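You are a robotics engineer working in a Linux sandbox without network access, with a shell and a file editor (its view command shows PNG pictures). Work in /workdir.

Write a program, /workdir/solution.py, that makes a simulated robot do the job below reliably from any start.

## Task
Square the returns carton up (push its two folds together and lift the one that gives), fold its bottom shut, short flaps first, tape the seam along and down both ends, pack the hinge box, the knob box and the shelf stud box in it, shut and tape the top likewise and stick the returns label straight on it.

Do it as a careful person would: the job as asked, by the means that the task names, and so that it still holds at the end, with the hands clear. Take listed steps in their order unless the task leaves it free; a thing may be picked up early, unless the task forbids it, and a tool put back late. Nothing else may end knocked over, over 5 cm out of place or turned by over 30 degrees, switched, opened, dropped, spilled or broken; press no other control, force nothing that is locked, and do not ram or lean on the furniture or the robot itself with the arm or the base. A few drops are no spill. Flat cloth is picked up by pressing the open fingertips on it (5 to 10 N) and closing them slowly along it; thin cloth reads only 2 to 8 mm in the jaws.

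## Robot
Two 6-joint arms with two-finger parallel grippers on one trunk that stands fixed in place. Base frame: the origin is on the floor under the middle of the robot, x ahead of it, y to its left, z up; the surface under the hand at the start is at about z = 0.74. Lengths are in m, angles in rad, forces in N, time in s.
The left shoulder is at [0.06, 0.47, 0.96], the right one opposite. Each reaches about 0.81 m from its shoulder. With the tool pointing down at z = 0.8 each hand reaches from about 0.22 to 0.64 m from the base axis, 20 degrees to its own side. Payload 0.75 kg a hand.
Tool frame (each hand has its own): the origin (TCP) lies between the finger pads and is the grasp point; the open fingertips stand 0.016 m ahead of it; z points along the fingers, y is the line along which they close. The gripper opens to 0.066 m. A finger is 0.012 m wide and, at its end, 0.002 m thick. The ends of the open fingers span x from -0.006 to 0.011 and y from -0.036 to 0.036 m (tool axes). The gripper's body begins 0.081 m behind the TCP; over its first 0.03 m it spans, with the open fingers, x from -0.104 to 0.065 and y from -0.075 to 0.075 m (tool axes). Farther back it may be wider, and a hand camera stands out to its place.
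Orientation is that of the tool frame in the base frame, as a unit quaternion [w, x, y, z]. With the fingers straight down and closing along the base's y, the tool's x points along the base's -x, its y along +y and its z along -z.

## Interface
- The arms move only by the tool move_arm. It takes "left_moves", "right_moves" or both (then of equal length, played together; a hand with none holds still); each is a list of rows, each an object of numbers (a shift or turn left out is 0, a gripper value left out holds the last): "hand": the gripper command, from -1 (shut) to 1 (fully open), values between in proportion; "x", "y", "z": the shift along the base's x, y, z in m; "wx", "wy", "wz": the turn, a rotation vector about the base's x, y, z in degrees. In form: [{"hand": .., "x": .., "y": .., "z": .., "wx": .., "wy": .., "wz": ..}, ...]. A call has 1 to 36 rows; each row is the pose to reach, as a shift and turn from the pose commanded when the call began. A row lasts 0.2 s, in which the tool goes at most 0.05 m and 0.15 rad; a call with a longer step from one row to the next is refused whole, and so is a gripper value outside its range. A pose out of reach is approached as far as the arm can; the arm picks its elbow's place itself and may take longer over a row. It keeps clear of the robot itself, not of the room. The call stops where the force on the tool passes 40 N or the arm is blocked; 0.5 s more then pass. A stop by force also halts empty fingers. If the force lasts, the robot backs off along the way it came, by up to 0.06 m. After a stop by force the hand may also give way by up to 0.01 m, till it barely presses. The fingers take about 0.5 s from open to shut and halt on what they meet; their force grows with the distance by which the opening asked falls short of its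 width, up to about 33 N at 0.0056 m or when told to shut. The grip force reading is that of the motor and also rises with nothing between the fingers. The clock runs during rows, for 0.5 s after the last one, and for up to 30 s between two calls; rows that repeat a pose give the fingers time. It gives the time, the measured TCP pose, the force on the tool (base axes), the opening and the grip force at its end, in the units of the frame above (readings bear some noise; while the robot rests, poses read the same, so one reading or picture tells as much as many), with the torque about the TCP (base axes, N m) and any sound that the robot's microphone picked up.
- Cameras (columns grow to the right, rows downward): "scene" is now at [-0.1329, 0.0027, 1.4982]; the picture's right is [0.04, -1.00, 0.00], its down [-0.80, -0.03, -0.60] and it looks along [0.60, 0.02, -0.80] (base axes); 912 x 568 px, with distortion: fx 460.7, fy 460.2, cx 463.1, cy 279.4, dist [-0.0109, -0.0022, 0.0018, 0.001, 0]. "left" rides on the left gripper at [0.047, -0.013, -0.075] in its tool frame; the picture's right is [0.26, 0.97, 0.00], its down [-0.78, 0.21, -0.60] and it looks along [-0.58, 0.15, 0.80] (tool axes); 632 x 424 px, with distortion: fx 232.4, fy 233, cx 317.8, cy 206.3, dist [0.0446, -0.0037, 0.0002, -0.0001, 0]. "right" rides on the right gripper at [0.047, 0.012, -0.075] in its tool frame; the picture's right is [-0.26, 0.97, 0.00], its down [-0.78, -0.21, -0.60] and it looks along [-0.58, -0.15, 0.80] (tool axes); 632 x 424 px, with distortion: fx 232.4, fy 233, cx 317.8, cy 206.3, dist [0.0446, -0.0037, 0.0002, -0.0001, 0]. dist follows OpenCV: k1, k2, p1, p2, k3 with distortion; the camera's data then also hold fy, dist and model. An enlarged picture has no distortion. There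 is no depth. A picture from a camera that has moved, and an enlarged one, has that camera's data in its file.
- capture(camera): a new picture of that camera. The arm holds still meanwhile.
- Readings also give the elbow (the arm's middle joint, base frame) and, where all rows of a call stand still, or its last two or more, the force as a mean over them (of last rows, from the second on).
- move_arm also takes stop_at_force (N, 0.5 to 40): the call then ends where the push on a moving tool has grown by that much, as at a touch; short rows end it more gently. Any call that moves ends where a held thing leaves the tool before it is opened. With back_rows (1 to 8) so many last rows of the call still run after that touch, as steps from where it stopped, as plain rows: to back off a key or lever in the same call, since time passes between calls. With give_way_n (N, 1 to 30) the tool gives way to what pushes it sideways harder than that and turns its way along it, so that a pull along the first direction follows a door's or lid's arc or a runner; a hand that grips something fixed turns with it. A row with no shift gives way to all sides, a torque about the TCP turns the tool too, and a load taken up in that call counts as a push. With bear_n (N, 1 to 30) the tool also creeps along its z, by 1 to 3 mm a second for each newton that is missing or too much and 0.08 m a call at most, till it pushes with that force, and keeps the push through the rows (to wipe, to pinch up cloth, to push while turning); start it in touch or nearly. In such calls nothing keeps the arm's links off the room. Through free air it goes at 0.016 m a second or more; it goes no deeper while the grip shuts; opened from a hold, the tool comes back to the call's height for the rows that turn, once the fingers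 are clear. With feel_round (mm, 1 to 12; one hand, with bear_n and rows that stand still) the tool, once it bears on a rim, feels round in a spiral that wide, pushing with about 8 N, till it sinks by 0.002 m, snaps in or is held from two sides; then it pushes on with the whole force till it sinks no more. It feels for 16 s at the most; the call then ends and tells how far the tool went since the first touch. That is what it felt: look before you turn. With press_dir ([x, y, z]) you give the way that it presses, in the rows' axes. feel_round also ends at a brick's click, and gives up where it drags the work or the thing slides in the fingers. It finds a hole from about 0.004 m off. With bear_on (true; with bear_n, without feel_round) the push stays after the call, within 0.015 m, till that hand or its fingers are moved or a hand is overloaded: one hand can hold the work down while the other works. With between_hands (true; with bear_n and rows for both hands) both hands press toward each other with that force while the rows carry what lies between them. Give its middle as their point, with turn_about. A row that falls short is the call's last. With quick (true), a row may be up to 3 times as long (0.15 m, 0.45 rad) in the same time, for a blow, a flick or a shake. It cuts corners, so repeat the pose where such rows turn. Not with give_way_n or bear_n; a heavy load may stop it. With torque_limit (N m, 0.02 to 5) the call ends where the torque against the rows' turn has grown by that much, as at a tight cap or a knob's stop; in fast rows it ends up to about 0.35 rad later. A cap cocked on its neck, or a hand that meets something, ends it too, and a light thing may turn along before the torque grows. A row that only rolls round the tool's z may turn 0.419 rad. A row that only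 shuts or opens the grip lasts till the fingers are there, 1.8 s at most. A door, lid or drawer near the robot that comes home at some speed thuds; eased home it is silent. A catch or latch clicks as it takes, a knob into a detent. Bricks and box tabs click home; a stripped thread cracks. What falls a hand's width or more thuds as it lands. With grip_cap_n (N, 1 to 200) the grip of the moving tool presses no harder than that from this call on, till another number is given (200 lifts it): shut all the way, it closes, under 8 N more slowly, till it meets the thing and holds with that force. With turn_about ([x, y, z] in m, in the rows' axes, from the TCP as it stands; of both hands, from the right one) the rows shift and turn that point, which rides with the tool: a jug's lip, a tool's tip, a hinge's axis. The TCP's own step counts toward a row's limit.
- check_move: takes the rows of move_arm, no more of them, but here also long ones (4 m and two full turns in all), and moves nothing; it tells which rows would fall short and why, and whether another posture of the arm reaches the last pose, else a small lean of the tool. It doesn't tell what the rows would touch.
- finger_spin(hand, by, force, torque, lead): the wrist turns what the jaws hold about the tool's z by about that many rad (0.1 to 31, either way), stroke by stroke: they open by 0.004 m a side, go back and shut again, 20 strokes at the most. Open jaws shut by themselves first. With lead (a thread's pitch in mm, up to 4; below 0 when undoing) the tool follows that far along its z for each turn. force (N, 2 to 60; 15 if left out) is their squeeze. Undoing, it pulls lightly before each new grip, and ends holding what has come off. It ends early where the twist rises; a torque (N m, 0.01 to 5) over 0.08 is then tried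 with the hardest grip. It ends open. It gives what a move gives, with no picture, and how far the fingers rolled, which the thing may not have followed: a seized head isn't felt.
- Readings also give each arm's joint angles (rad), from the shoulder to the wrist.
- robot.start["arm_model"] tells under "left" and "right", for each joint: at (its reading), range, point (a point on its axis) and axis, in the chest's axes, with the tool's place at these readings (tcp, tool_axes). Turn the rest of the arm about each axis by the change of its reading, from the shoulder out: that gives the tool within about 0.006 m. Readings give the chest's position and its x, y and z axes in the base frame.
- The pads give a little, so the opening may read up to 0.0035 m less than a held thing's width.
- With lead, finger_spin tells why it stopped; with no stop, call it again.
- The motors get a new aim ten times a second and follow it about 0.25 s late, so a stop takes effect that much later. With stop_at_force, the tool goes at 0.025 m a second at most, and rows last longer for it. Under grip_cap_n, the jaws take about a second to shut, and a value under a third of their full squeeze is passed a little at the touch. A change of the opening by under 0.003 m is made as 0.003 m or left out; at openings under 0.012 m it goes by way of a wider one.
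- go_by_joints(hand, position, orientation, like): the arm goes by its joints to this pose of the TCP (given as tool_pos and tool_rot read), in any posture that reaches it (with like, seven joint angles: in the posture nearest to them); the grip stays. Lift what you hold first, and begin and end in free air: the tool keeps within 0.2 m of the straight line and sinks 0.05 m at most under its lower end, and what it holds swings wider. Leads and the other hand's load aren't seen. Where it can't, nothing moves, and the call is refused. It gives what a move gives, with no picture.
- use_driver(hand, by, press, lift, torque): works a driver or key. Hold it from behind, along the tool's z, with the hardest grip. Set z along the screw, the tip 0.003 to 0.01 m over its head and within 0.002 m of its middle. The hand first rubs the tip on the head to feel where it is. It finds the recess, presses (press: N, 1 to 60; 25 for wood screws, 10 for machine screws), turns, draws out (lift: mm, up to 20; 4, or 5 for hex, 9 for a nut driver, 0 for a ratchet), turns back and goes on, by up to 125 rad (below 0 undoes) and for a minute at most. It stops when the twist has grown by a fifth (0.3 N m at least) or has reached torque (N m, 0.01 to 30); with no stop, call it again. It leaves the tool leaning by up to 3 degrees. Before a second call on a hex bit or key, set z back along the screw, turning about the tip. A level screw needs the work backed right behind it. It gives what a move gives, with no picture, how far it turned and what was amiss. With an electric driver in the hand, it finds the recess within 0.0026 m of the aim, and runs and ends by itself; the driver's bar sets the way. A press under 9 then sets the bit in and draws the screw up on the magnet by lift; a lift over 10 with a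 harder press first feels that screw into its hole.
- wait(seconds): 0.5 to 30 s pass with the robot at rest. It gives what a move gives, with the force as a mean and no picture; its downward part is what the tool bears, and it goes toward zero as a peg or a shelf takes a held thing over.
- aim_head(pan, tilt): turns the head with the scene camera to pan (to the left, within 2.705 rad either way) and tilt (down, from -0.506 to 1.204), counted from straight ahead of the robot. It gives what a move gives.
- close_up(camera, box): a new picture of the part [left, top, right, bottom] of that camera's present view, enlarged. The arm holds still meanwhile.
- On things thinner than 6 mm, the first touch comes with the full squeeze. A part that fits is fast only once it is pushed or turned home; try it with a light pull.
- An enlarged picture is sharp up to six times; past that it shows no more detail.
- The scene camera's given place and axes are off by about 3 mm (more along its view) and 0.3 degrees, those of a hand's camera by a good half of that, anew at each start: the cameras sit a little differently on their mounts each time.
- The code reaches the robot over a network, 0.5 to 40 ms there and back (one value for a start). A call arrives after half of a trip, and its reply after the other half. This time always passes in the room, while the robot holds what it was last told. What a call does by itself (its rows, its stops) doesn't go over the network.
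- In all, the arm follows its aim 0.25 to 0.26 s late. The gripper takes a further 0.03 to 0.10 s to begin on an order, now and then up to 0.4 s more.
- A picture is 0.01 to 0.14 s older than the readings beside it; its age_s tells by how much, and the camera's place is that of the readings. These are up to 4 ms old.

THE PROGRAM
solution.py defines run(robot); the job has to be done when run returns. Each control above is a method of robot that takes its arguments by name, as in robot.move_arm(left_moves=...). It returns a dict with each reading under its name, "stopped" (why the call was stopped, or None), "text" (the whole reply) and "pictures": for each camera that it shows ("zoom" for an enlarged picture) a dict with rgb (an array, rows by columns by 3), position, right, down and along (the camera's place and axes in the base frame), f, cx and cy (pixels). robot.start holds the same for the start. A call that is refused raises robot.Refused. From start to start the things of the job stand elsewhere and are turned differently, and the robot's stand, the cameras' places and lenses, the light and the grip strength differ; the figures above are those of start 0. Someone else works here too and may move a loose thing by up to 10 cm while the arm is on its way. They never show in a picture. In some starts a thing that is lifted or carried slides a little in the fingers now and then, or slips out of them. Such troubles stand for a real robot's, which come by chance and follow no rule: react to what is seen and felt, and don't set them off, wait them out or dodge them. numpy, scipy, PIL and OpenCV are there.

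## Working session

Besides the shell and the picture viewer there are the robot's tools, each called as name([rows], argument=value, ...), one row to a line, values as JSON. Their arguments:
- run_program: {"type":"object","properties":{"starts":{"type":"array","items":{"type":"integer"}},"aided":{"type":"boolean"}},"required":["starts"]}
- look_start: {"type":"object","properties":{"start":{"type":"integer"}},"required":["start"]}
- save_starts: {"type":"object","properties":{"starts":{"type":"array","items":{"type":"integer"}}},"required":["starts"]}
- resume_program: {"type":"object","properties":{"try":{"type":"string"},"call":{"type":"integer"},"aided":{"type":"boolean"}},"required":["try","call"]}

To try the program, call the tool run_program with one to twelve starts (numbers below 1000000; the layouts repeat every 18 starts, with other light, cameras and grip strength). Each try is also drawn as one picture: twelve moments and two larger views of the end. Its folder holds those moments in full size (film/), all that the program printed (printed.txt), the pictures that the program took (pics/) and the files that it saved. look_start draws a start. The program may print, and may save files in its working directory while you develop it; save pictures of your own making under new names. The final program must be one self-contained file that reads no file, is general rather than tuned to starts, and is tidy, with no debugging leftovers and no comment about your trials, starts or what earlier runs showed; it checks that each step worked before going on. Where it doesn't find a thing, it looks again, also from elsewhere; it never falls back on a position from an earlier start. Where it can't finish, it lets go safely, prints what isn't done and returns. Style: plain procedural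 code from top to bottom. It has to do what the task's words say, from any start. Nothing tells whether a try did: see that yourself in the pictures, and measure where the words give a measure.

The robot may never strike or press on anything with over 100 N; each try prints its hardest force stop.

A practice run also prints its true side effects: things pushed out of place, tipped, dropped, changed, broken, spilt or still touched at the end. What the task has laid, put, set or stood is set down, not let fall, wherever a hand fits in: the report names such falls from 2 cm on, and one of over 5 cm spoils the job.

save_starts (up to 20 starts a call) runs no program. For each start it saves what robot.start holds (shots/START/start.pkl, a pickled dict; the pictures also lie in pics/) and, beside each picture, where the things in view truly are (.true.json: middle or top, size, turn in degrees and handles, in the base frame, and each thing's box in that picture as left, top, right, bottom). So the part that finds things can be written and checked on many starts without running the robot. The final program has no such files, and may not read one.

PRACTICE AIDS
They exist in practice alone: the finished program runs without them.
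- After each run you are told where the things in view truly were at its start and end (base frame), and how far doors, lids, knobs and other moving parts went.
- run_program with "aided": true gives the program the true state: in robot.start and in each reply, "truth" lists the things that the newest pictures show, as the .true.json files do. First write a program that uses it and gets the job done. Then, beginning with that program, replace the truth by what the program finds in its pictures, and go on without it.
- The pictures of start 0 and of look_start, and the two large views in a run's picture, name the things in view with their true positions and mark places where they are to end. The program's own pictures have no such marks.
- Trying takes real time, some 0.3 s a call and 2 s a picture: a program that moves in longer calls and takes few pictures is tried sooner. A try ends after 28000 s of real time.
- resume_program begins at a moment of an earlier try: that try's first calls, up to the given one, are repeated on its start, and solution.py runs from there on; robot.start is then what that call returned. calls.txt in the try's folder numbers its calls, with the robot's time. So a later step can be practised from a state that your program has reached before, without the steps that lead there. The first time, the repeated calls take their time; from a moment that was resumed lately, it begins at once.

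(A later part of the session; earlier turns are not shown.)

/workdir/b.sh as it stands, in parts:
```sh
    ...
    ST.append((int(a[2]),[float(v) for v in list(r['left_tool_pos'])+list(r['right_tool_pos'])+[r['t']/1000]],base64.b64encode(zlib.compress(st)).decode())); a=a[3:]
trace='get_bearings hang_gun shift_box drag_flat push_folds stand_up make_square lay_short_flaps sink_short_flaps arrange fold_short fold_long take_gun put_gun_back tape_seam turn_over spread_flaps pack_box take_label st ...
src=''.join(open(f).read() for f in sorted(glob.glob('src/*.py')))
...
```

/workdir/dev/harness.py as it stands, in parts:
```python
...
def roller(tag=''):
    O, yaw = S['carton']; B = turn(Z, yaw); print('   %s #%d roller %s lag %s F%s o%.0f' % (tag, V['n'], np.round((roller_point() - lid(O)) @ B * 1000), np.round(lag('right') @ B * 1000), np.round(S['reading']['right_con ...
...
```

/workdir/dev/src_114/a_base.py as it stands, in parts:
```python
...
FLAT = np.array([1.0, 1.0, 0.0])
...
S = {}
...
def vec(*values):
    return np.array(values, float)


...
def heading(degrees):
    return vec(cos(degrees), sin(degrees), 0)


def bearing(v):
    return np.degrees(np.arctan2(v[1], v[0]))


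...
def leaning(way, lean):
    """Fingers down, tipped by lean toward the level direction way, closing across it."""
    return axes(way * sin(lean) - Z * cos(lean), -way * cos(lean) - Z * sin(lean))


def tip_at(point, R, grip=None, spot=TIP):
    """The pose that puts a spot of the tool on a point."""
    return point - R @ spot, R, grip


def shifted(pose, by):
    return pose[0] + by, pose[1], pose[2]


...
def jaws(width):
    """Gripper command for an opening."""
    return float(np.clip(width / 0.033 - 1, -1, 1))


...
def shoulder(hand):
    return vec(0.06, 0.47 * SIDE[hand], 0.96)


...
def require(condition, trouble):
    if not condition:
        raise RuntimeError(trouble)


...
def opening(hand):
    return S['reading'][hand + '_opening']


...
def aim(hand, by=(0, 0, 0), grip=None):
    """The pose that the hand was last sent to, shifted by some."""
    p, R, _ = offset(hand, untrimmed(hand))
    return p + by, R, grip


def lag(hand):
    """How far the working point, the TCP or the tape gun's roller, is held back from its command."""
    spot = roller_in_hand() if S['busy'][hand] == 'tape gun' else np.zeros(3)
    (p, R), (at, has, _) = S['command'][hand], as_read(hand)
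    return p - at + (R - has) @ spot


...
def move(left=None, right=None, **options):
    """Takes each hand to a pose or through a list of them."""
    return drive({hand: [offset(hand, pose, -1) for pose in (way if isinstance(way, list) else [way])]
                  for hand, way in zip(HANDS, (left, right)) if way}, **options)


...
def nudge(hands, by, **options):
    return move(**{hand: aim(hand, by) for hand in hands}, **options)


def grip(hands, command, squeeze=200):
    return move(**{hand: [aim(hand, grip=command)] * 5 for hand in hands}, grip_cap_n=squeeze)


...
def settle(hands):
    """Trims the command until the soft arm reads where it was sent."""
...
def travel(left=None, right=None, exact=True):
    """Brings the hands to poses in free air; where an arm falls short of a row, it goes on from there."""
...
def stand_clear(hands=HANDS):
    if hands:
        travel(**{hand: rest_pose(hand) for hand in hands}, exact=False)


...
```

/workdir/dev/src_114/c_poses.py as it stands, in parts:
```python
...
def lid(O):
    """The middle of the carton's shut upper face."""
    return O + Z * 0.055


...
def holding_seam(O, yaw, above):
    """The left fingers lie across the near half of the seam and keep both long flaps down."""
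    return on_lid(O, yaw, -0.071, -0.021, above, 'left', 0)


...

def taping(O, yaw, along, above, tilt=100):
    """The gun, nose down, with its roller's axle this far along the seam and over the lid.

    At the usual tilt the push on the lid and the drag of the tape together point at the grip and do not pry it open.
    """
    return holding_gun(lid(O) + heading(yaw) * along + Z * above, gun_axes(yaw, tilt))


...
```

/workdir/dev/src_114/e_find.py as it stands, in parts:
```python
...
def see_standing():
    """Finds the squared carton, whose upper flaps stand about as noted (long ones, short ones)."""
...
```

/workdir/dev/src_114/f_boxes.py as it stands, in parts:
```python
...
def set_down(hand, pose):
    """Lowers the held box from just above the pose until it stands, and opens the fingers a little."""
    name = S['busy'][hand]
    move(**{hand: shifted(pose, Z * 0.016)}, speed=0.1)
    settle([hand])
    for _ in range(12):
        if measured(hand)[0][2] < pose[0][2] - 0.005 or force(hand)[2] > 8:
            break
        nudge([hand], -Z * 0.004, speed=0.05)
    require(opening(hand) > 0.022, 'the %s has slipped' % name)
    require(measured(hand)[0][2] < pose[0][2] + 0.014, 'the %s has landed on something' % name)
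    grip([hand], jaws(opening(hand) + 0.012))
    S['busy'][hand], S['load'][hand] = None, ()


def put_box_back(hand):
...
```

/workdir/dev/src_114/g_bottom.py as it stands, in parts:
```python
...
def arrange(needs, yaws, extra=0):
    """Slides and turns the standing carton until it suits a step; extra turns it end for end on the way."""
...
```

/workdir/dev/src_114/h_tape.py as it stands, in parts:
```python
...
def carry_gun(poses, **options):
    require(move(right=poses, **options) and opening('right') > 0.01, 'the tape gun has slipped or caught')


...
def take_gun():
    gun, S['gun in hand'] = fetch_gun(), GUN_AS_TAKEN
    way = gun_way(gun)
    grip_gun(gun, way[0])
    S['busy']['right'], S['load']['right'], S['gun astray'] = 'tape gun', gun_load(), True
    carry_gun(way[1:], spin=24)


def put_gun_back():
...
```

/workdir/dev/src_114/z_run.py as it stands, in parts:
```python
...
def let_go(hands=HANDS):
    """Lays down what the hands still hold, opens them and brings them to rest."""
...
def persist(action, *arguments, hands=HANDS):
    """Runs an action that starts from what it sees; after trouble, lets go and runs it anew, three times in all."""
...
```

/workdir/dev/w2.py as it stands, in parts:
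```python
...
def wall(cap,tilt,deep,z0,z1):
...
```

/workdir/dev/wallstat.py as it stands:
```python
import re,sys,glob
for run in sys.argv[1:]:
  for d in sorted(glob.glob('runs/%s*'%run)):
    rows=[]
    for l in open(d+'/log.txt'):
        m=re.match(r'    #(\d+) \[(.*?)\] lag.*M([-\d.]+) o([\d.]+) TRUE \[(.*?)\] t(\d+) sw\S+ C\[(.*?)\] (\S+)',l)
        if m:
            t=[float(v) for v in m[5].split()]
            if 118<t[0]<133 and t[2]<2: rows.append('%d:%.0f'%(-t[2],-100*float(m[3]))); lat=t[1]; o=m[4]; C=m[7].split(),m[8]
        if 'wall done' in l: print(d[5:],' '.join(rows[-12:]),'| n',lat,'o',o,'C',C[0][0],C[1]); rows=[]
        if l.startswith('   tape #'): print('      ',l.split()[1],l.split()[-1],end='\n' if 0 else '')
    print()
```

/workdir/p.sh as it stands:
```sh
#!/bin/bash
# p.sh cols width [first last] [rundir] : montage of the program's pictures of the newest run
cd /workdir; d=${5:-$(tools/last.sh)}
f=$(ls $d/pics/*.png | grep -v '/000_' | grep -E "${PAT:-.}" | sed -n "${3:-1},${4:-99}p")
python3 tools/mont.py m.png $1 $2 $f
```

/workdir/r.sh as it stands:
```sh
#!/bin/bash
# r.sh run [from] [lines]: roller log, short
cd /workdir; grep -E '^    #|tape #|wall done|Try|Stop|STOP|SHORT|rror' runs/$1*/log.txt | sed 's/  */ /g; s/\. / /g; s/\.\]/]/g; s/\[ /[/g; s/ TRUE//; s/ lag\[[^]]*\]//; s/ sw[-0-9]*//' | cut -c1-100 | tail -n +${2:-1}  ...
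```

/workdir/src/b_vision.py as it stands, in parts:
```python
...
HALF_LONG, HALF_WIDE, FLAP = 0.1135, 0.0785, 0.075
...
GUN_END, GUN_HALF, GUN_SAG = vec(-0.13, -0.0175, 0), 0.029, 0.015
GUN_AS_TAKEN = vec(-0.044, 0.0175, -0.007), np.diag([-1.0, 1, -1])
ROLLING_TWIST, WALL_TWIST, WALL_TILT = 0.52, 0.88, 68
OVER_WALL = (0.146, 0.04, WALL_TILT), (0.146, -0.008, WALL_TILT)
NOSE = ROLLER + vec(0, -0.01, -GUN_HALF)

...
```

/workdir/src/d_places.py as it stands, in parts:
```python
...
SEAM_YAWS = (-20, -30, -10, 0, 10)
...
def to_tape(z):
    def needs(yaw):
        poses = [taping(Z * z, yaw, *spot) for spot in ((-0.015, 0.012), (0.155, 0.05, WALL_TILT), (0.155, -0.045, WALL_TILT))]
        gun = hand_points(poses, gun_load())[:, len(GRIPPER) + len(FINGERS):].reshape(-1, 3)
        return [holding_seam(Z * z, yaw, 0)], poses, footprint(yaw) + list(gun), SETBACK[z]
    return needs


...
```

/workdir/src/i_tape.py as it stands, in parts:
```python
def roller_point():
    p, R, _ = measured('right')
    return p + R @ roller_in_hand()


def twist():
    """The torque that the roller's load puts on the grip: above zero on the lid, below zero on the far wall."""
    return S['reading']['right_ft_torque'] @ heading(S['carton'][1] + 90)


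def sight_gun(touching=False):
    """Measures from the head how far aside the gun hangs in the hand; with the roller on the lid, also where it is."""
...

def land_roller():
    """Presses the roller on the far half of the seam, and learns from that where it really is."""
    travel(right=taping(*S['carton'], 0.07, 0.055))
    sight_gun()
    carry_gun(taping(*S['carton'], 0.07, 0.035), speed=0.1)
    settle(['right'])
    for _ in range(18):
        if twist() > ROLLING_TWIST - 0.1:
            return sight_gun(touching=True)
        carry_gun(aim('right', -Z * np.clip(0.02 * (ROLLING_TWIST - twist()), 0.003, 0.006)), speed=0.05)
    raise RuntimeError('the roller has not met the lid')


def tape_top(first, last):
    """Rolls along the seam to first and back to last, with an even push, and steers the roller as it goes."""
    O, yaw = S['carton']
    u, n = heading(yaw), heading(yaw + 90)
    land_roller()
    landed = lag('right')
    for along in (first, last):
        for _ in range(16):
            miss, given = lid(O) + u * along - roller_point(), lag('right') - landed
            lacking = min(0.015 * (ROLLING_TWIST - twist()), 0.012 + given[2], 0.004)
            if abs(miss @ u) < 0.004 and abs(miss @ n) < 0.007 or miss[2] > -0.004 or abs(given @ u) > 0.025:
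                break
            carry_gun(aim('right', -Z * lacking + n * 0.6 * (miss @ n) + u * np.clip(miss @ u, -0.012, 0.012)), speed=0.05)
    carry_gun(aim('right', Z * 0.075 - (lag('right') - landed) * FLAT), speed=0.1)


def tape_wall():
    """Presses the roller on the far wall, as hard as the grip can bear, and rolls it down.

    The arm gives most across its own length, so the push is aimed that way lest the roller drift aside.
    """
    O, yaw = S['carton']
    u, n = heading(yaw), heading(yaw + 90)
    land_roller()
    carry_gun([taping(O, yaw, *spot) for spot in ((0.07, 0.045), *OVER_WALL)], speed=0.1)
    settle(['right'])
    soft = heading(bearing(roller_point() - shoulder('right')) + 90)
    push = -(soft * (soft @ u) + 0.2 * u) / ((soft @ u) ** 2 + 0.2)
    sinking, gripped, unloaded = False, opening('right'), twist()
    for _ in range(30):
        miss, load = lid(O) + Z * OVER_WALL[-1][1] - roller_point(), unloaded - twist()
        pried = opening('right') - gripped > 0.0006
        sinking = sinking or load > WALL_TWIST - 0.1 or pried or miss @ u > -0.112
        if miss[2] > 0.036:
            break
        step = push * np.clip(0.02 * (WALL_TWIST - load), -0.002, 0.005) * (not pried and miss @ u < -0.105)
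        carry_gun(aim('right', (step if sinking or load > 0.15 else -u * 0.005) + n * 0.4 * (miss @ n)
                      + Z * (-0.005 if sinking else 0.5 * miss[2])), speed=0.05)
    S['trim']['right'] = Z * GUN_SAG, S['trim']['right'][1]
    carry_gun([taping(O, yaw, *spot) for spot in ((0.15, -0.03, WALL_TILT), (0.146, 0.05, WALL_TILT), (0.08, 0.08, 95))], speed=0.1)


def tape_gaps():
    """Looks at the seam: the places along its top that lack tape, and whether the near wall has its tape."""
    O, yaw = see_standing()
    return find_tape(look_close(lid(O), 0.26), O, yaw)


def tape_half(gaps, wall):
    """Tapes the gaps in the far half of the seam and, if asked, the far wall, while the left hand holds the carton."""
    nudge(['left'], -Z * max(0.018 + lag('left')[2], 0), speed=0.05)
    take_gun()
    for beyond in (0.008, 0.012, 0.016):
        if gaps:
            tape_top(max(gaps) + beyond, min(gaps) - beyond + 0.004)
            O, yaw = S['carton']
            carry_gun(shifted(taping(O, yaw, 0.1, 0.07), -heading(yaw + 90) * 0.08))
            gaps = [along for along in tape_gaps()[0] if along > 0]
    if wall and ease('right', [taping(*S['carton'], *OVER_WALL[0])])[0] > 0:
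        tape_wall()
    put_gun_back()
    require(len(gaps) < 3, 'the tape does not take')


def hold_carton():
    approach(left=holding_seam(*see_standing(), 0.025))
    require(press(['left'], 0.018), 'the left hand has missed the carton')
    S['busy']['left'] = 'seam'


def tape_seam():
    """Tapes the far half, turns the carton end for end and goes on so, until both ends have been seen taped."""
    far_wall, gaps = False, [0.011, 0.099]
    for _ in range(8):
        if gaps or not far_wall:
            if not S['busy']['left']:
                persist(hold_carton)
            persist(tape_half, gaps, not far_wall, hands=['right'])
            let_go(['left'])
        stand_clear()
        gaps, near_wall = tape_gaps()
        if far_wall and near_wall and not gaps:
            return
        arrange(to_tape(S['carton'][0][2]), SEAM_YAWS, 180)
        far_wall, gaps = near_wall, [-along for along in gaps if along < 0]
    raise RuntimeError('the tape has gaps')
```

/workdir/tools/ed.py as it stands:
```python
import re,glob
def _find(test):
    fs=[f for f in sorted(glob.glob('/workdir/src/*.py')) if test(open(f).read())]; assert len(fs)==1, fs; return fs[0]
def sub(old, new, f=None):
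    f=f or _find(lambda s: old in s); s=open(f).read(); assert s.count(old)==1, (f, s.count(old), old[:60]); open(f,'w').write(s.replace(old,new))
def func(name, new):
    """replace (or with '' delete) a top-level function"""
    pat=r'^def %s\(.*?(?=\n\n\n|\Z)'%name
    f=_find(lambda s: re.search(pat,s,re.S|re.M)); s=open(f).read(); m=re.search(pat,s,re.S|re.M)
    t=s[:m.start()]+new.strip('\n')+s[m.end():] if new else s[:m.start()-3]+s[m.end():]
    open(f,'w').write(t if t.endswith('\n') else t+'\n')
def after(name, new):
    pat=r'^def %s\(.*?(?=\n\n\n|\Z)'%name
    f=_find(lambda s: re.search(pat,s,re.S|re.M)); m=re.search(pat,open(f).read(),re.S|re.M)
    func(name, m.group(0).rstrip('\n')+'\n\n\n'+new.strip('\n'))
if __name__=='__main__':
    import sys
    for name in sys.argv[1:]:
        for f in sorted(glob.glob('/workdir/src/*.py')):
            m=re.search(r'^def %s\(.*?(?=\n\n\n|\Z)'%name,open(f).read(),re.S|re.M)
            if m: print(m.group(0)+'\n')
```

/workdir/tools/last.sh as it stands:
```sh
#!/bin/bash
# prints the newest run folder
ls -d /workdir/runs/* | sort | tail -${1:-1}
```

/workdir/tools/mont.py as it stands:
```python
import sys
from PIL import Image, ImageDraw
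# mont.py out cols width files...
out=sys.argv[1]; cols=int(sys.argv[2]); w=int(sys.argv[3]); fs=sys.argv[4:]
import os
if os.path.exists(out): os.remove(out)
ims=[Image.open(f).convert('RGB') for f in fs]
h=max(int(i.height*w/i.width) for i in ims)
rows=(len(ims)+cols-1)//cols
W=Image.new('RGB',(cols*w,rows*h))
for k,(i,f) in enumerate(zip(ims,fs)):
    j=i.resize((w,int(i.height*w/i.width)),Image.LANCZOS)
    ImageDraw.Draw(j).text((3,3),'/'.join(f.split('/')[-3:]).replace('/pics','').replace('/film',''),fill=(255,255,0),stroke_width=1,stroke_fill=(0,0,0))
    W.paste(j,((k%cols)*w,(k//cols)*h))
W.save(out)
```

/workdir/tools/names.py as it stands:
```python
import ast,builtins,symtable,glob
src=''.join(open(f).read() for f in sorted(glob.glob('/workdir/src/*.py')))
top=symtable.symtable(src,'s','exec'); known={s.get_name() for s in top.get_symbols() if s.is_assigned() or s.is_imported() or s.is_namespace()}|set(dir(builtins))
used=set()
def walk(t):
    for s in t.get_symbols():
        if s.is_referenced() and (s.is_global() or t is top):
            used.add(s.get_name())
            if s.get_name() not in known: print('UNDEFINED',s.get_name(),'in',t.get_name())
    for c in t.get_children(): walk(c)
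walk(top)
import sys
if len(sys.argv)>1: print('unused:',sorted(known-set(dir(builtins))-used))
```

```bash
cd /workdir && PYTHONPATH=tools python3 - <<'P'
from ed import *
sub("0.52, 0.88, 68","0.52, 0.92, 76")
sub("GUN_AS_TAKEN = vec(-0.044, 0.0175, -0.007)","GUN_AS_TAKEN = vec(-0.046, 0.0175, -0.011)")
after('holding_seam','''def backing(O, yaw, gap):
    """The open left fingertips stand behind the near wall, opposite the tape gun's roller."""
    u = heading(yaw)
    return tip_at(lid(O) - u * (HALF_LONG + gap) - Z * 0.03, leaning(u, 28), 1, vec(-0.006, 0, 0.016))
''')
sub("""for spot in ((-0.015, 0.012), (0.155, 0.05, WALL_TILT), (0.155, -0.045, WALL_TILT))]""",
    """for spot in ((-0.015, 0.012), (0.11, 0.06), (0.155, 0.05, WALL_TILT), (0.155, -0.045, WALL_TILT))]""")
sub("return [holding_seam(Z * z, yaw, 0)], poses,","return [holding_seam(Z * z, yaw, 0), backing(Z * z, yaw, 0.015)], poses,")
func('land_roller','''def land_roller(along):
    """Presses the roller on the seam, and learns from that where it really is."""
    travel(right=taping(*S['carton'], along, 0.055))
    sight_gun()
    carry_gun(taping(*S['carton'], along, 0.035), speed=0.1)
    settle(['right'])
    for _ in range(18):
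        if twist() > ROLLING_TWIST - 0.1:
            return sight_gun(touching=True)
        carry_gun(aim('right', -Z * np.clip(0.02 * (ROLLING_TWIST - twist()), 0.003, 0.006)), speed=0.05)
    raise RuntimeError('the roller has not met the lid')
''')
func('tape_top','''def tape_top(first, last):
    """Rolls along the seam from first back to last, with an even push, and steers the roller as it goes."""
    O, yaw = S['carton']
    u, n = heading(yaw), heading(yaw + 90)
    land_roller(min(first, 0.105))
    landed = lag('right')
    for _ in range(18):
        miss, given = lid(O) + u * last - roller_point(), lag('right') - landed
        lacking = min(0.015 * (ROLLING_TWIST - twist()), 0.012 + given[2], 0.004)
        if miss @ u > -0.004 or abs(given @ u) > 0.025:
            break
        carry_gun(aim('right', -Z * lacking + n * 0.6 * (miss @ n) + u * max(miss @ u, -0.012)), speed=0.05)
    carry_gun(aim('right', Z * 0.075 - (lag('right') - landed) * FLAT), speed=0.1)
''')
func('tape_wall','''def tape_wall():
    """Backs the carton with the left hand, presses the roller on the far wall and rolls it down.

    The gun leans so that its weight adds to the push, which a weak grip alone could not bear. The arm gives
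    most across its own length, so the push is aimed that way lest the roller drift aside.
    """
    O, yaw = S['carton']
    u, n = heading(yaw), heading(yaw + 90)
    land_roller(0.07)
    carry_gun([taping(O, yaw, *spot) for spot in ((0.07, 0.045), (0.146, 0.04, WALL_TILT))], speed=0.1)
    if S['busy']['left']:
        nudge(['left'], Z * 0.05)
        S['busy']['left'] = None
    travel(left=backing(O, yaw, 0.02))
    move(backing(O, yaw, -0.002), taping(O, yaw, 0.146, -0.006, WALL_TILT), speed=0.08)
    settle(['right'])
    soft = heading(bearing(roller_point() - shoulder('right')) + 90)
    push = -(soft * (soft @ u) + 0.2 * u) / ((soft @ u) ** 2 + 0.2)
    sinking, gripped, unloaded = False, opening('right'), twist()
    for _ in range(36):
        miss, lacking = lid(O) - Z * 0.006 - roller_point(), WALL_TWIST - unloaded + twist()
        spent = opening('right') - gripped > 0.0018 or miss @ u > -0.075
        sinking = sinking or lacking < 0.05 or spent
        if miss[2] > 0.04:
            break
        step = push * np.clip(0.02 * lacking, -0.002, 0 if spent else 0.005) if sinking or lacking < 0.75 else -u * 0.005
        carry_gun(aim('right', step + n * 0.4 * (miss @ n) + Z * (-0.005 if sinking else 0.5 * miss[2])), speed=0.05)
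    S['trim']['right'] = Z * GUN_SAG, S['trim']['right'][1]
    carry_gun([taping(O, yaw, *spot) for spot in ((0.15, -0.04, WALL_TILT), (0.15, 0.05, WALL_TILT), (0.08, 0.08, 95))], speed=0.1)
    move(left=[backing(O, yaw, 0.015), shifted(backing(O, yaw, 0.015), Z * 0.06)], speed=0.1)
''')
sub("OVER_WALL = (0.146, 0.04, WALL_TILT), (0.146, -0.008, WALL_TILT)\n","")
func('tape_half','''def tape_half(wall):
    """Tapes the gaps in the far half of the seam, while the left hand holds the carton, and if asked the far wall."""
    gaps = [along for along in tape_gaps()[0] if along > 0]
    if S['busy']['left']:
        nudge(['left'], -Z * max(0.018 + lag('left')[2], 0), speed=0.05)
    elif gaps:
        hold_carton()
    take_gun()
    for beyond in (0.006, 0.01, 0.014):
        if gaps:
            tape_top(max(gaps) + beyond, min(gaps) - beyond)
            O, yaw = S['carton']
            carry_gun(shifted(taping(O, yaw, 0.1, 0.07), -heading(yaw + 90) * 0.08))
            gaps = [along for along in tape_gaps()[0] if along > 0]
    require(len(gaps) < 3, 'the tape does not take')
    if wall:
        see_standing()
        tape_wall()
    put_gun_back()
''')
func('tape_seam','''def tape_seam():
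    """Tapes the far half, turns the carton end for end and goes on so, until both ends have been seen taped."""
    far_wall, far_gaps = False, True
    for _ in range(8):
        if far_gaps or not far_wall:
            persist(tape_half, not far_wall, hands=['right'])
            let_go(['left'])
        stand_clear()
        gaps, near_wall = tape_gaps()
        if far_wall and near_wall and not gaps:
            return
        arrange(to_tape(S['carton'][0][2]), SEAM_YAWS, 180)
        far_wall, far_gaps = near_wall, any(along < 0 for along in gaps)
    raise RuntimeError('the tape has gaps')
''')
sub("""        S['busy'][hand], S['load'][hand] = None, ()
        grip([hand], max(jaws(opening(hand) + 0.02), 0))""","""        S['busy'][hand], S['load'][hand] = None, ()
        if held != 'seam':
            grip([hand], max(jaws(opening(hand) + 0.02), 0))""")
P
./b.sh -r 114_start2 263 'V["keep"]=1; V["roll"]=1
tape_seam()'
```

```text
built
```

resume_program(try="114_start2", call=263, aided=true)

```text
start 2: the program ran to its end; ended at 775 s after 390 calls; force stops 0; side effects: none; picture: runs/117_start2/film.png
truly, at the start (base frame, m): returns carton middle [0.482, -0.081, 0.742], turned -95.0 degrees; hinge box middle [0.424, 0.277, 0.759], turned 153.0 degrees; returns carton inside top [0.437, -0.078, 0.818], turned -95.0 degrees; knob box middle [0.405, 0.121, 0.759], turned -10.0 degrees; shelf stud box middle [0.553, 0.091, 0.754], turned 23.0 degrees; returns label middle [0.602, 0.258, 0.815], turned -66.0 degrees; returns carton back bottom flap middle [0.381, -0.223, 0.751], turned to 0.0 degrees (shut 90.0, open 0.0); returns carton front bottom flap middle [0.393, -0.074, 0.742], turned to 0.0 degrees (shut 90.0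, open 0.0); returns carton left bottom flap middle [0.4, -0.039, 0.748], turned to 0.0 degrees (shut 90.0, open 0.0); returns carton back wall middle [0.469, -0.231, 0.751], turned to 178.0 degrees (shut 90.0, open 0.0); returns carton left wall middle [0.485, -0.046, 0.748], turned to 2.0 degrees (shut 90.0, open 0.0); label feeder middle [0.626, 0.268, 0.777], turned -66.0 degrees; returns carton back top flap middle [0.558, -0.238, 0.751], turned to 0.0 degrees (shut 90.0, open 0.0); returns carton left top flap middle [0.569, -0.053, 0.748], turned to 0.0 degrees (shut 90.0, open 0.0); returns carton front top flap middle [0.57, -0.088, 0.742], turned to 0.0 degrees (shut 90.0, open 0.0)
truly, at the end (base frame, m): returns carton middle [0.403, -0.081, 0.866], turned -22.0 degrees; hinge box middle [0.423, 0.339, 0.759], turned 29.0 degrees; returns carton inside top [0.431, -0.01, 0.911], turned -22.0 degrees; knob box middle [0.345, 0.418, 0.759], turned -149.0 degrees; shelf stud box middle [0.549, 0.402, 0.754], turned -60.0 degrees; returns label middle [0.602, 0.258, 0.815], turned -66.0 degrees; blue tape gun middle [0.495, -0.455, 0.769], turned 8.0 degrees
truly, parts that move: returns carton back bottom flap turns from 90 (shut) to 0 (open) degrees: 0 at the start, -8.9 to 90.4 on the way, 90.3 at the end; returns carton front bottom flap turns from 90 (shut) to 0 (open) degrees: 0 at the start, 0 to 90.4 on the way, 90.1 at the end; returns carton left bottom flap turns from 90 (shut) to 0 (open) degrees: 0 at the start, -10.3 to 150.9 on the way, 91.2 at the end; returns carton back wall turns from 90 (shut) to 0 (open) degrees: 178 at the start, 45 to 178 on the way, 90.4 at the end; returns carton left wall turns from 90 (shut) to 0 (open) degrees: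 2 at the start, 2 to 135 on the way, 89.6 at the end; returns carton back top flap turns from 90 (shut) to 0 (open) degrees: 0 at the start, -0.6 to 6.3 on the way, 0.9 at the end; returns carton left top flap turns from 90 (shut) to 0 (open) degrees: 0 at the start, -1.8 to 0 on the way, -1.1 at the end; returns carton front top flap turns from 90 (shut) to 0 (open) degrees: 0 at the start, -0.7 to 3.6 on the way, -0.3 at the end
Trying again, because the roller has not met the lid
```

```bash
cd /workdir && ./r.sh 117 9 52;  python3 dev/wallstat.py 117 | sed 's/       #/ #/g'
```

```text
 #286 [116 -3 5] F[1 1 -1] M-0.08 o19.9 [120 10 4] t99 C[1 -1] -0
 #287 [117 -3 3] F[1 1 1] M-0.12 o19.9 [120 11 3] t99 C[1 -1] -0
 #288 [119 -4 -6] F[1 0 -2] M-0.21 o20.2 [127 15 -9] t97 C[1 -1] -0
 #289 [118 -4 -12] F[2 0 -2] M-0.22 o19.9 [126 15 -15] t97 C[1 -1] -0
 #290 [118 -5 -18] F[3 1 -2] M-0.25 o19.9 [126 16 -21] t97 C[1 -1] -0
 #291 [117 -5 -25] F[2 1 -2] M-0.22 o19.9 [126 15 -28] t97 C[1 -1] -0
 #292 [118 -5 -29] F[3 -1 -2] M-0.21 o19.9 [126 15 -32] t97 C[1 -1] -0
 #293 [117 -6 -36] F[2 1 -2] M-0.32 o19.9 [126 15 -39] t97 C[1 -1] -0
 #294 [118 -6 -42] F[2 1 -1] M-0.22 o19.9 [126 14 -45] t97 C[1 -1] -0
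 #295 [117 -6 -48] F[2 1 -2] M-0.22 o19.9 [125 14 -51] t97 C[1 -1] -0
 #296 [117 -6 -53] F[2 1 -2] M-0.19 o19.9 [126 14 -56] t97 C[1 -1] -0
 #297 [117 -5 -60] F[1 0 -2] M-0.15 o19.9 [126 14 -63] t97 C[1 -1] -0
 #298 [117 -5 -66] F[2 0 -3] M-0.17 o19.9 [126 14 -69] t97 C[1 -1] -0
Trying again, because the roller has not met the lid
 #304 [364 -354 -138] F[2 0 -1] M-0.02 o19.3 [370 -347 -160] t5 C[1 -1] -0
 tape #312 ..#..#... near wall False
 #322 [319 -408 -115] F[3 0 -6] M0.22 o21.8 [322 -400 -115] t43 C[1 -1] -0
 #327 [103 1 33] F[3 3 -2] M0.04 o21.8 [107 -0 36] t100 C[1 -1] -0
 #328 [104 1 29] F[2 2 -3] M0.08 o21.8 [107 -2 32] t101 C[1 -1] -0
 #329 [104 0 25] F[2 1 -3] M0.05 o21.8 [105 -1 29] t101 C[1 -1] -0
 #330 [104 0 21] F[1 2 -2] M0.06 o21.8 [106 -2 24] t100 C[1 -1] -0
 #331 [104 0 19] F[1 0 0] M0.23 o21.8 [106 -2 22] t101 C[1 -1] -0
 #332 [105 1 17] F[0 0 1] M0.28 o21.8 [107 -2 21] t101 C[0 -0] -0
 #333 [105 2 14] F[1 1 0] M0.26 o21.8 [107 -3 17] t101 C[0 -0] -0
 #334 [104 2 9] F[0 1 1] M0.24 o21.8 [106 -2 12] t101 C[0 -0] -0
 #335 [105 3 6] F[1 1 4] M0.27 o21.8 [107 -1 10] t101 C[0 -0] -0
 #336 [105 4 6] F[1 0 4] M0.35 o21.8 [105 -1 10] t101 C[0 -0] -0
 #337 [105 5 6] F[2 1 5] M0.37 o21.8 [107 -1 9] t101 C[0 -0] -0
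 #338 [105 5 6] F[1 2 6] M0.46 o21.8 [106 -3 10] t101 C[0 -0] -0
 #340 [95 -3 2] F[5 4 5] M0.74 o23.7 [75 -8 10] t110 C[0 -0] -0
 #341 [83 -2 2] F[5 2 5] M0.76 o23.5 [62 -8 11] t110 C[0 -0] -0
 #342 [71 -1 2] F[4 4 3] M0.61 o23.5 [50 -6 10] t110 C[0 -0] -0
 #343 [61 0 2] F[5 3 3] M0.59 o23.5 [39 -7 10] t110 C[0 -0] -0
 #344 [48 -1 2] F[4 4 2] M0.57 o23.5 [28 -7 9] t109 C[0 -0] -0
 #345 [35 1 2] F[5 3 2] M0.50 o23.5 [13 -6 10] t110 C[0 -0] -0
 #346 [28 0 2] F[4 3 1] M0.48 o23.5 [6 -6 10] t110 C[0 -0] -0
 #347 [28 -8 50] F[1 0 -7] M0.03 o21.8 [34 9 42] t101 C[0 -0] -0
 #348 [103 -83 64] F[1 0 -4] M0.00 o21.6 [108 -62 58] t101 C[0 -0] -0
 tape #350 .....##### near wall False
 #355 [69 3 36] F[-5 -5 -5] M0.01 o21.6 [74 4 29] t100 C[-0 -0] -1
 #356 [71 4 36] F[1 0 -3] M0.05 o21.6 [75 6 29] t100 C[-0 -0] -1
 #357 [73 6 31] F[0 1 -2] M0.05 o21.6 [79 8 24] t99 C[-0 -0] -1
 #358 [72 5 25] F[0 2 -2] M0.02 o21.6 [78 6 17] t99 C[-0 -0] -1
 #359 [72 5 18] F[-2 0 -2] M0.07 o21.6 [76 7 12] t100 C[-0 -0] -1
 #360 [73 6 17] F[1 0 -1] M0.14 o21.6 [79 6 9] t99 C[-0 -0] -1
 #361 [74 6 17] F[1 1 2] M0.24 o21.8 [77 7 10] t100 C[-0 -0] -1
 #362 [73 8 16] F[1 1 5] M0.37 o21.8 [76 6 10] t101 C[-0 -0] -1
 #363 [73 9 14] F[0 0 3] M0.50 o21.8 [73 1 10] t102 C[-0 -0] -1
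 #365 [151 -1 18] F[1 0 -6] M0.18 o21.8 [153 2 14] t80 C[-0 -0] -1
 #372 [139 0 -16] F[3 2 -4] M0.22 o21.8 [138 4 -21] t79 C[1 0] -1
 #373 [135 0 -20] F[5 5 -6] M0.14 o21.8 [135 2 -25] t78 C[1 0] -1
 #374 [129 1 -11] F[4 5 -5] M0.13 o21.8 [129 3 -16] t78 C[1 0] -1
 #265 False #312 False #350 False117_start2 19:57 19:55 21:63 22:62 25:63 26:57 28:47 32:52 36:53 38:48 39:70 44:72 | n 15.0 o 24.6 C -3. 5
 #422 False #476 True #526 True117_start2 18:62 19:63 20:69 23:70 24:65 25:60 28:65 27:74 33:72 37:67 42:76 45:63 | n 16.0 o 22.9 C -8. 1
 #596 True #652 True
```

```bash
cd /workdir && cat > r.sh <<'E'
#!/bin/bash
# r.sh run first last : roller log between calls, short
cd /workdir; grep -E '^    #' runs/$1*/log.txt | awk -v a=$2 -v b=$3 '{n=substr($1,2)+0} n>=a&&n<=b' | sed 's/  */ /g; s/\. / /g; s/\.\]/]/g; s/\[ /[/g; s/ TRUE//; s/ lag/ L/; s/ sw[-0-9]*//; s/-0\b/0/g' | sed "${CUT:-s/ C\[.*//}" | cut -c1-100
E
./r.sh 114_start0 436 452; echo; ./r.sh 117 272 285; echo; CUT='s/x//' ./r.sh 117 375 402 | sed 's/ L\[[^]]*\]//'
```

```text
 #436 [71 3 4] L[0 5 12] F[0 -1 0] M0.25 o21.8 [63 2 10] t100
 #437 [70 5 4] L[0 3 6] F[1 0 2] M0.30 o21.8 [64 2 10] t100
 #438 [70 6 4] L[0 2 2] F[1 1 3] M0.34 o21.8 [64 2 9] t100
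 #439 [70 8 3] L[1 0 -1] F[1 1 5] M0.42 o21.8 [61 3 11] t101
 #441 [74 3 10] L[9 -2 0] F[-2 -1 4] M0.67 o22.0 [61 0 10] t103
 #442 [84 0 8] L[11 -1 4] F[-3 -2 3] M0.74 o22.2 [68 -4 10] t104
 #443 [97 -2 8] L[9 1 7] F[-3 -2 2] M0.56 o22.2 [81 -6 10] t104
 #444 [107 -1 8] L[9 1 8] F[-4 -3 2] M0.56 o22.2 [91 -5 10] t104
 #445 [106 -1 8] L[-2 1 8] F[4 1 3] M0.47 o22.2 [90 -5 10] t104
 #446 [91 0 8] L[1 1 7] F[2 3 3] M0.52 o22.2 [76 -5 9] t104
 #447 [80 1 8] L[0 0 8] F[5 2 3] M0.50 o22.2 [64 -3 10] t104
 #448 [68 0 7] L[0 0 8] F[4 4 2] M0.46 o22.2 [53 -4 10] t104
 #449 [57 1 7] L[-1 0 7] F[3 3 3] M0.46 o22.2 [40 -4 10] t104
 #450 [46 1 7] L[-2 -1 6] F[4 2 3] M0.53 o22.2 [30 -3 10] t104
 #451 [33 0 7] L[-1 0 6] F[4 3 3] M0.46 o22.2 [16 -6 11] t104
 #452 [30 1 7] L[-2 -1 5] F[3 2 3] M0.48 o22.2 [12 -5 11] t104

 #274 [310 -415 -115] L[9 0 14] F[3 -1 -7] M0.25 o20.2 [315 -394 -119] t43
 #279 [103 -1 29] L[8 4 15] F[-4 -5 -5] M0.04 o19.9 [106 -1 30] t101
 #281 [110 -1 36] L[3 5 8] F[-1 1 -2] M0.08 o19.9 [111 -2 37] t100
 #282 [111 -2 30] L[2 6 7] F[1 0 -2] M0.05 o19.9 [113 -3 31] t100
 #283 [111 -1 24] L[2 5 7] F[0 1 -1] M0.03 o19.9 [113 -1 25] t100
 #284 [112 0 20] L[1 4 5] F[2 1 -1] M0.05 o19.9 [112 0 22] t100
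 #285 [116 -4 12] L[-3 8 8] F[1 1 -2] M0.05 o20.2 [121 7 11] t98

 #375 [126 -3 -10] F[5 5 -5] M0.06 o21.8 [127 1 -15] t78 C[1 0] -1
 #376 [124 0 -9] F[7 6 -4] M0.03 o21.8 [125 -1 -14] t79 C[-1 -1] 1
 #377 [122 1 -7] F[6 5 -5] M0.03 o21.8 [126 0 -11] t78 C[-1 -1] 1
 #378 [120 2 -6] F[7 5 -6] M0.17 o21.8 [126 2 -11] t77 C[-1 -1] 1
 #379 [117 2 -5] F[6 5 -4] M0.28 o21.8 [125 2 -10] t76 C[-2 -1] 1
 #380 [116 3 -6] F[7 5 -5] M0.33 o21.8 [126 2 -11] t75 C[-2 0] 1
 #381 [113 5 -5] F[8 4 -5] M0.43 o21.8 [127 1 -11] t75 C[-4 2] 2
 #382 [109 4 -4] F[8 5 -4] M0.53 o22.3 [126 3 -10] t74 C[-3 2] 2
 #383 [107 4 -5] F[8 4 -4] M0.50 o22.3 [126 2 -10] t73 C[-3 2] 2
 #384 [103 5 -6] F[8 5 -5] M0.51 o22.5 [123 5 -11] t73 C[-3 5] 2
 #385 [99 6 -6] F[8 5 -4] M0.52 o22.7 [124 4 -11] t71 C[-3 13] 2
 #386 [97 4 -6] F[8 4 -6] M0.51 o22.9 [125 4 -11] t70 C[-3 14] 2
 #387 [94 4 -5] F[8 5 -6] M0.56 o23.1 [124 4 -10] t69 C[-4 15] 2
 #388 [91 3 -5] F[8 5 -4] M0.58 o23.3 [122 6 -10] t69 C[-4 15] 2
 #389 [89 4 -5] F[9 4 -4] M0.58 o23.3 [124 6 -10] t68 C[-4 15] 2
 #390 [87 3 -6] F[7 4 -5] M0.53 o23.5 [124 5 -10] t67 C[-4 15] 2
 #391 [85 3 -6] F[9 5 -5] M0.59 o23.7 [125 6 -10] t66 C[-4 15] 2
 #392 [84 2 -10] F[8 5 -4] M0.58 o23.7 [126 6 -12] t66 C[-5 14] 2
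 #393 [83 1 -14] F[8 4 -4] M0.62 o23.7 [124 7 -16] t66 C[-5 14] 2
 #394 [82 1 -17] F[7 2 -4] M0.57 o23.9 [125 5 -19] t66 C[-5 15] 2
 #395 [82 1 -18] F[7 2 -3] M0.55 o23.9 [127 5 -19] t65 C[-5 15] 2
 #396 [82 1 -19] F[6 2 -3] M0.63 o23.9 [126 7 -21] t65 C[-5 15] 2
 #397 [82 2 -21] F[6 2 -2] M0.62 o23.9 [126 7 -22] t64 C[-5 15] 2
 #398 [80 0 -25] F[6 1 -2] M0.63 o24.1 [127 9 -25] t64 C[-5 15] 2
 #399 [81 0 -26] F[4 0 -2] M0.57 o24.1 [126 8 -26] t64 C[-5 15] 2
 #400 [81 2 -28] F[5 0 1] M0.47 o24.1 [123 10 -28] t64 C[-4 16] 2
 #401 [80 1 -33] F[5 0 0] M0.52 o24.1 [126 12 -32] t63 C[-4 18] 3
 #402 [79 0 -38] F[5 1 -1] M0.53 o24.4 [128 14 -36] t62 C[-3 20] 5
```

```bash
cd /workdir && PYTHONPATH=tools python3 - <<'P'
from ed import *
sub("0.52, 0.92, 76","0.44, 0.92, 76")
sub("def taping(O, yaw, along, above, tilt=100):","def taping(O, yaw, along, above, tilt=96):")
sub("At the usual tilt the push on the lid and the drag of the tape together point at the grip and do not pry it open.",
    "At the usual tilt the push on the lid shows as a torque on the grip, but not as one that pries it open.")
sub("if twist() > ROLLING_TWIST - 0.1:","if twist() > ROLLING_TWIST - 0.07:")
sub("def land_roller(along):","def land_roller():")
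sub("Presses the roller on the seam, and","Presses the roller on the far half of the seam, and")
sub("taping(*S['carton'], along, 0.055)","taping(*S['carton'], 0.07, 0.055)")
sub("taping(*S['carton'], along, 0.035)","taping(*S['carton'], 0.07, 0.035)")
sub("land_roller(0.07)","land_roller()")
func('tape_top','''def tape_top(first, last):
    """Rolls along the seam out to first and back to last, with an even push, and steers the roller as it goes."""
    O, yaw = S['carton']
    u, n = heading(yaw), heading(yaw + 90)
    land_roller()
    landed = lag('right')
    for along, way in ((first, 1), (last, -1)):
        for _ in range(16):
            miss, given = lid(O) + u * along - roller_point(), lag('right') - landed
            lacking = min(0.015 * (ROLLING_TWIST - twist()), 0.012 + given[2], 0.004)
            if miss @ u * way < 0.004 or miss[2] > (-0.004 if way > 0 else 0.004) or abs(given @ u) > 0.025:
                break
            carry_gun(aim('right', -Z * lacking + n * 0.6 * (miss @ n) + u * np.clip(miss @ u, -0.012, 0.012)), speed=0.05)
    carry_gun(aim('right', Z * 0.075 - (lag('right') - landed) * FLAT), speed=0.1)
''')
sub("""    sinking, gripped, unloaded = False, opening('right'), twist()
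    for _ in range(36):
        miss, lacking = lid(O) - Z * 0.006 - roller_point(), WALL_TWIST - unloaded + twist()
        spent = opening('right') - gripped > 0.0018 or miss @ u > -0.075
        sinking = sinking or lacking < 0.05 or spent
        if miss[2] > 0.04:
            break
        step = push * np.clip(0.02 * lacking, -0.002, 0 if spent else 0.005) if sinking or lacking < 0.75 else -u * 0.005
""","""    sinking, gripped, wanted = False, opening('right'), twist() - WALL_TWIST
    for _ in range(40):
        miss = lid(O) - Z * 0.006 - roller_point()
        if opening('right') - gripped > (0.0028 if sinking else 0.0015) or miss @ u > -0.07:
            wanted = max(wanted, twist())
        lacking = twist() - wanted
        sinking = sinking or lacking < 0.05
        if miss[2] > 0.038:
            break
        step = push * np.clip(0.02 * lacking, -0.002, 0.005) if sinking or lacking < 0.75 else -u * 0.005
""")
P
./b.sh -r 114_start0 577 'V["keep"]=1; V["verbose"]=1
O,yaw=S["carton"]; goal, goal_yaw, _ = choose(to_pack, SEAM_YAWS, O, obstacles("carton")); goal=goal+TOP
approach(*rolling_over(O, yaw, 180, 0.03, -15))
move_both([rolling_over(O, yaw, 180, -0.014, -15)], speed=0.04)
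way = flipping(O, goal, yaw, -0.014)
for k in (1,4,7,10,12,13,14,15):
    prev=V.get("prev",0); V["prev"]=k
    ok=move_both(way[prev+1:k+1], speed=0.08, spin=29); print(k,cs(),np.round(S["reading"]["right_joint angles"],2))
    if k>12: peek(0.5)
    if not ok: break'
```

```text
built
```

resume_program(try="114_start0", call=577, aided=true)

```text
start 0: the program ran to its end; ended at 741 s after 17 calls; force stops 0; side effects: rt carton is still touched; rt carton back is still touched; picture: runs/118_start0/film.png
truly, at the start (base frame, m): returns carton middle [0.375, -0.132, 0.742], turned -90.0 degrees; hinge box middle [0.338, 0.208, 0.759], turned -56.0 degrees; returns carton inside top [0.331, -0.133, 0.818], turned -90.0 degrees; knob box middle [0.325, 0.058, 0.759], turned 24.0 degrees; shelf stud box middle [0.531, 0.038, 0.754], turned 117.0 degrees; returns label middle [0.523, 0.204, 0.815], turned -117.0 degrees; returns carton left wall middle [0.375, -0.097, 0.748], turned to 2.0 degrees (shut 90.0, open 0.0); returns carton left bottom flap middle [0.29, -0.098, 0.748], turned to 0.0 degrees (shut 90.0, open 0.0); returns carton front bottom flap middle [0.287, -0.133, 0.742], turned to 0.0 degrees (shut 90.0, open 0.0); label feeder middle [0.546, 0.193, 0.777], turned -117.0 degrees; returns carton left top flap middle [0.46, -0.097, 0.748], turned to 0.0 degrees (shut 90.0, open 0.0); returns carton front top flap middle [0.464, -0.132, 0.742], turned to 0.0 degrees (shut 90.0, open 0.0); returns carton back wall middle [0.376, -0.282, 0.751], turned to 178.0 degrees (shut 90.0, open 0.0); returns carton back bottom flap middle [0.288, -0.283, 0.751], turned to 0.0 degrees (shut 90.0, open 0.0); returns carton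 back top flap middle [0.465, -0.282, 0.751], turned to 0.0 degrees (shut 90.0, open 0.0)
truly, at the end (base frame, m): returns carton middle [0.355, -0.13, 0.792], turned 176.0 degrees; hinge box middle [0.338, 0.208, 0.759], turned -56.0 degrees; returns carton inside top [0.36, -0.053, 0.748], turned 176.0 degrees; knob box middle [0.416, 0.304, 0.759], turned -28.0 degrees; shelf stud box middle [0.597, 0.325, 0.754], turned 151.0 degrees; returns label middle [0.523, 0.204, 0.815], turned -117.0 degrees; returns carton back wall middle [0.364, 0.024, 0.792], turned to 90.3 degrees (shut 90.0, open 0.0); returns carton back bottom flap middle [0.362, -0.014, 0.742], turned to 90.3 degrees (shut 90.0, open 0.0); returns carton front bottom flap middle [0.357, -0.092, 0.742], turned to 90.1 degrees (shut 90.0, open 0.0); returns carton front top flap middle [0.355, -0.13, 0.881], turned to 0.1 degrees (shut 90.0, open 0.0); returns carton back top flap middle [0.364, 0.024, 0.881], turned to -0.6 degrees (shut 90.0, open 0.0); returns carton left bottom flap middle [0.433, -0.058, 0.746], turned to 90.0 degrees (shut 90.0, open 0.0); returns carton left wall middle [0.471, -0.06, 0.792], turned to 89.7 degrees (shut 90.0, open 0.0); returns carton right wall middle [0.248, -0.046, 0.792], turned to 89.7 degrees (shut 90.0, open 0.0); returns carton left top flap middle [0.472, -0.06, 0.877], turned to -1.0 degrees (shut 90.0, open 0.0); returns carton right top flap middle [0.247, -0.046, 0.877], turned to -0.9 degrees (shut 90.0, open 0.0)
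truly, parts that move: returns carton left wall turns from 90 (shut) to 0 (open) degrees: 2 at the start, 2 to 135 on the way, 89.7 at the end; returns carton left bottom flap turns from 90 (shut) to 0 (open) degrees: 0 at the start, -8.2 to 151.7 on the way, 90 at the end; returns carton front bottom flap turns from 90 (shut) to 0 (open) degrees: 0 at the start, 0 to 90.4 on the way, 90.1 at the end; returns carton left top flap turns from 90 (shut) to 0 (open) degrees: 0 at the start, -1.5 to 0 on the way, -1 at the end; returns carton front top flap turns from 90 (shut) to 0 (open) degrees: 0 at the start, -0.2 to 7.4 on the way, 0.1 at the end; returns carton back wall turns from 90 (shut) to 0 (open) degrees: 178 at the start, 45 to 178 on the way, 90.3 at the end; returns carton back bottom flap turns from 90 (shut) to 0 (open) degrees: 0 at the start, -9.8 to 90.5 on the way, 90.3 at the end; returns carton back top flap turns from 90 (shut) to 0 (open) degrees: 0 at the start, -2.8 to 6.5 on the way, -0.6 at the end
```

```bash
cd /workdir && sed 's/  */ /g' runs/118*/log.txt | cut -c1-150 | tail -22; PAT=zoom ./p.sh 3 400 2 4
```

```text
 choose to_pack [ 0.35 -0.06] 10 15
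 #579 l[0.367 0.061 0.866] lag[ 4 -7 17] F[ 0 1 -1] o0 r[ 0.365 -0.189 0.864] lag[ 2 3 10] F[ 0 0 -1] o66
 #580 l[0.368 0.059 0.87 ] lag[ 5 -6 21] F[ 0 1 -2] o0 r[ 0.363 -0.187 0.865] lag[ 2 3 13] F[ 1 -1 -3] o66
 #582 l[0.385 0.032 0.873] lag[-14 -24 18] F[-1 16 1] o0 r[ 0.376 -0.159 0.869] lag[-9 19 9] F[ -4 -15 4] o66
 #583 l[0.389 0.034 0.926] lag[-18 -26 36] F[ 0 13 -4] o0 r[ 0.378 -0.154 0.929] lag[-10 14 16] F[ 0 -12 -2] o66
1 O[ 0.387 -0.056 0.922] y-3.1 t[-0. -0.1 -1. ] th89.7 bb=90 fb=90 lb=92 rb=91 [0.37 0.48 0. 2.2 1.97 1.35 0.44]
 #584 l[0.392 0.034 0.932] lag[-25 -25 30] F[ 3 11 -3] o0 r[ 0.377 -0.154 0.931] lag[-12 15 15] F[ 2 -12 -2] o66
4 O[ 0.384 -0.056 0.922] y6.1 t[ 0.7 -0.2 -0.7] th89.7 bb=90 fb=90 lb=92 rb=91 [ 0.37 0.47 0. 2.2 1.98 1.35 -0.34]
 #585 l[0.393 0.034 0.939] lag[-31 -24 23] F[ 6 9 -1] o0 r[ 0.372 -0.153 0.931] lag[-11 15 16] F[ 1 -11 -4] o66
7 O[ 0.372 -0.127 0.858] y80.2 t[ 1. -0.2 -0. ] th89.7 bb=90 fb=90 lb=91 rb=90 [ 0.38 0.46 0. 2.22 1.98 1.34 -1.13]
 #586 l[0.387 0.034 0.94 ] lag[-29 -24 22] F[ 6 9 -1] o0 r[ 0.369 -0.154 0.932] lag[-14 16 17] F[ 3 -10 -4] o66
10 O[ 0.373 -0.055 0.935] y176.8 t[ 0.7 -0.1 0.7] th89.7 bb=90 fb=90 lb=90 rb=90 [ 0.38 0.45 0. 2.24 2. 1.34 -1.93]
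 #587 l[0.384 0.034 0.939] lag[-29 -24 22] F[ 4 9 -1] o0 r[ 0.367 -0.154 0.933] lag[-15 17 16] F[ 2 -12 -3] o66
12 O[ 0.37 -0.055 0.933] y175.8 t[ 0.3 -0. 1. ] th89.7 bb=90 fb=90 lb=90 rb=90 [ 0.38 0.44 0. 2.25 2.01 1.34 -2.46]
 #588 l[0.381 0.035 0.938] lag[-28 -24 24] F[ 4 9 -1] o0 r[ 0.365 -0.154 0.934] lag[-15 17 15] F[ 1 -11 -3] o66
13 O[ 0.368 -0.055 0.931] y175.9 t[0. 0. 1.] th89.7 bb=90 fb=90 lb=90 rb=90 [ 0.39 0.44 0. 2.25 2.01 1.34 -2.72]
 #590 l[0.373 0.036 0.822] lag[-20 -25 15] F[ 0 11 2] o0 r[ 0.357 -0.152 0.82 ] lag[-7 17 10] F[ -2 -11 2] o66
14 O[ 0.36 -0.053 0.792] y176.0 t[-0. -0. 1.] th89.7 bb=90 fb=90 lb=90 [ 0.45 0.55 0. 2.22 1.92 0.95 -2.74]
 #592 l[0.369 0.036 0.801] lag[-16 -25 16] F[-2 13 3] o0 r[ 0.355 -0.151 0.801] lag[-5 17 10] F[ -2 -11 1] o66
15 O[ 0.36 -0.053 0.792] y176.0 t[-0. -0. 1.] th89.7 bb=90 fb=90 lb=90 [ 0.47 0.59 0. 2.21 1.93 0.92 -2.77]
```

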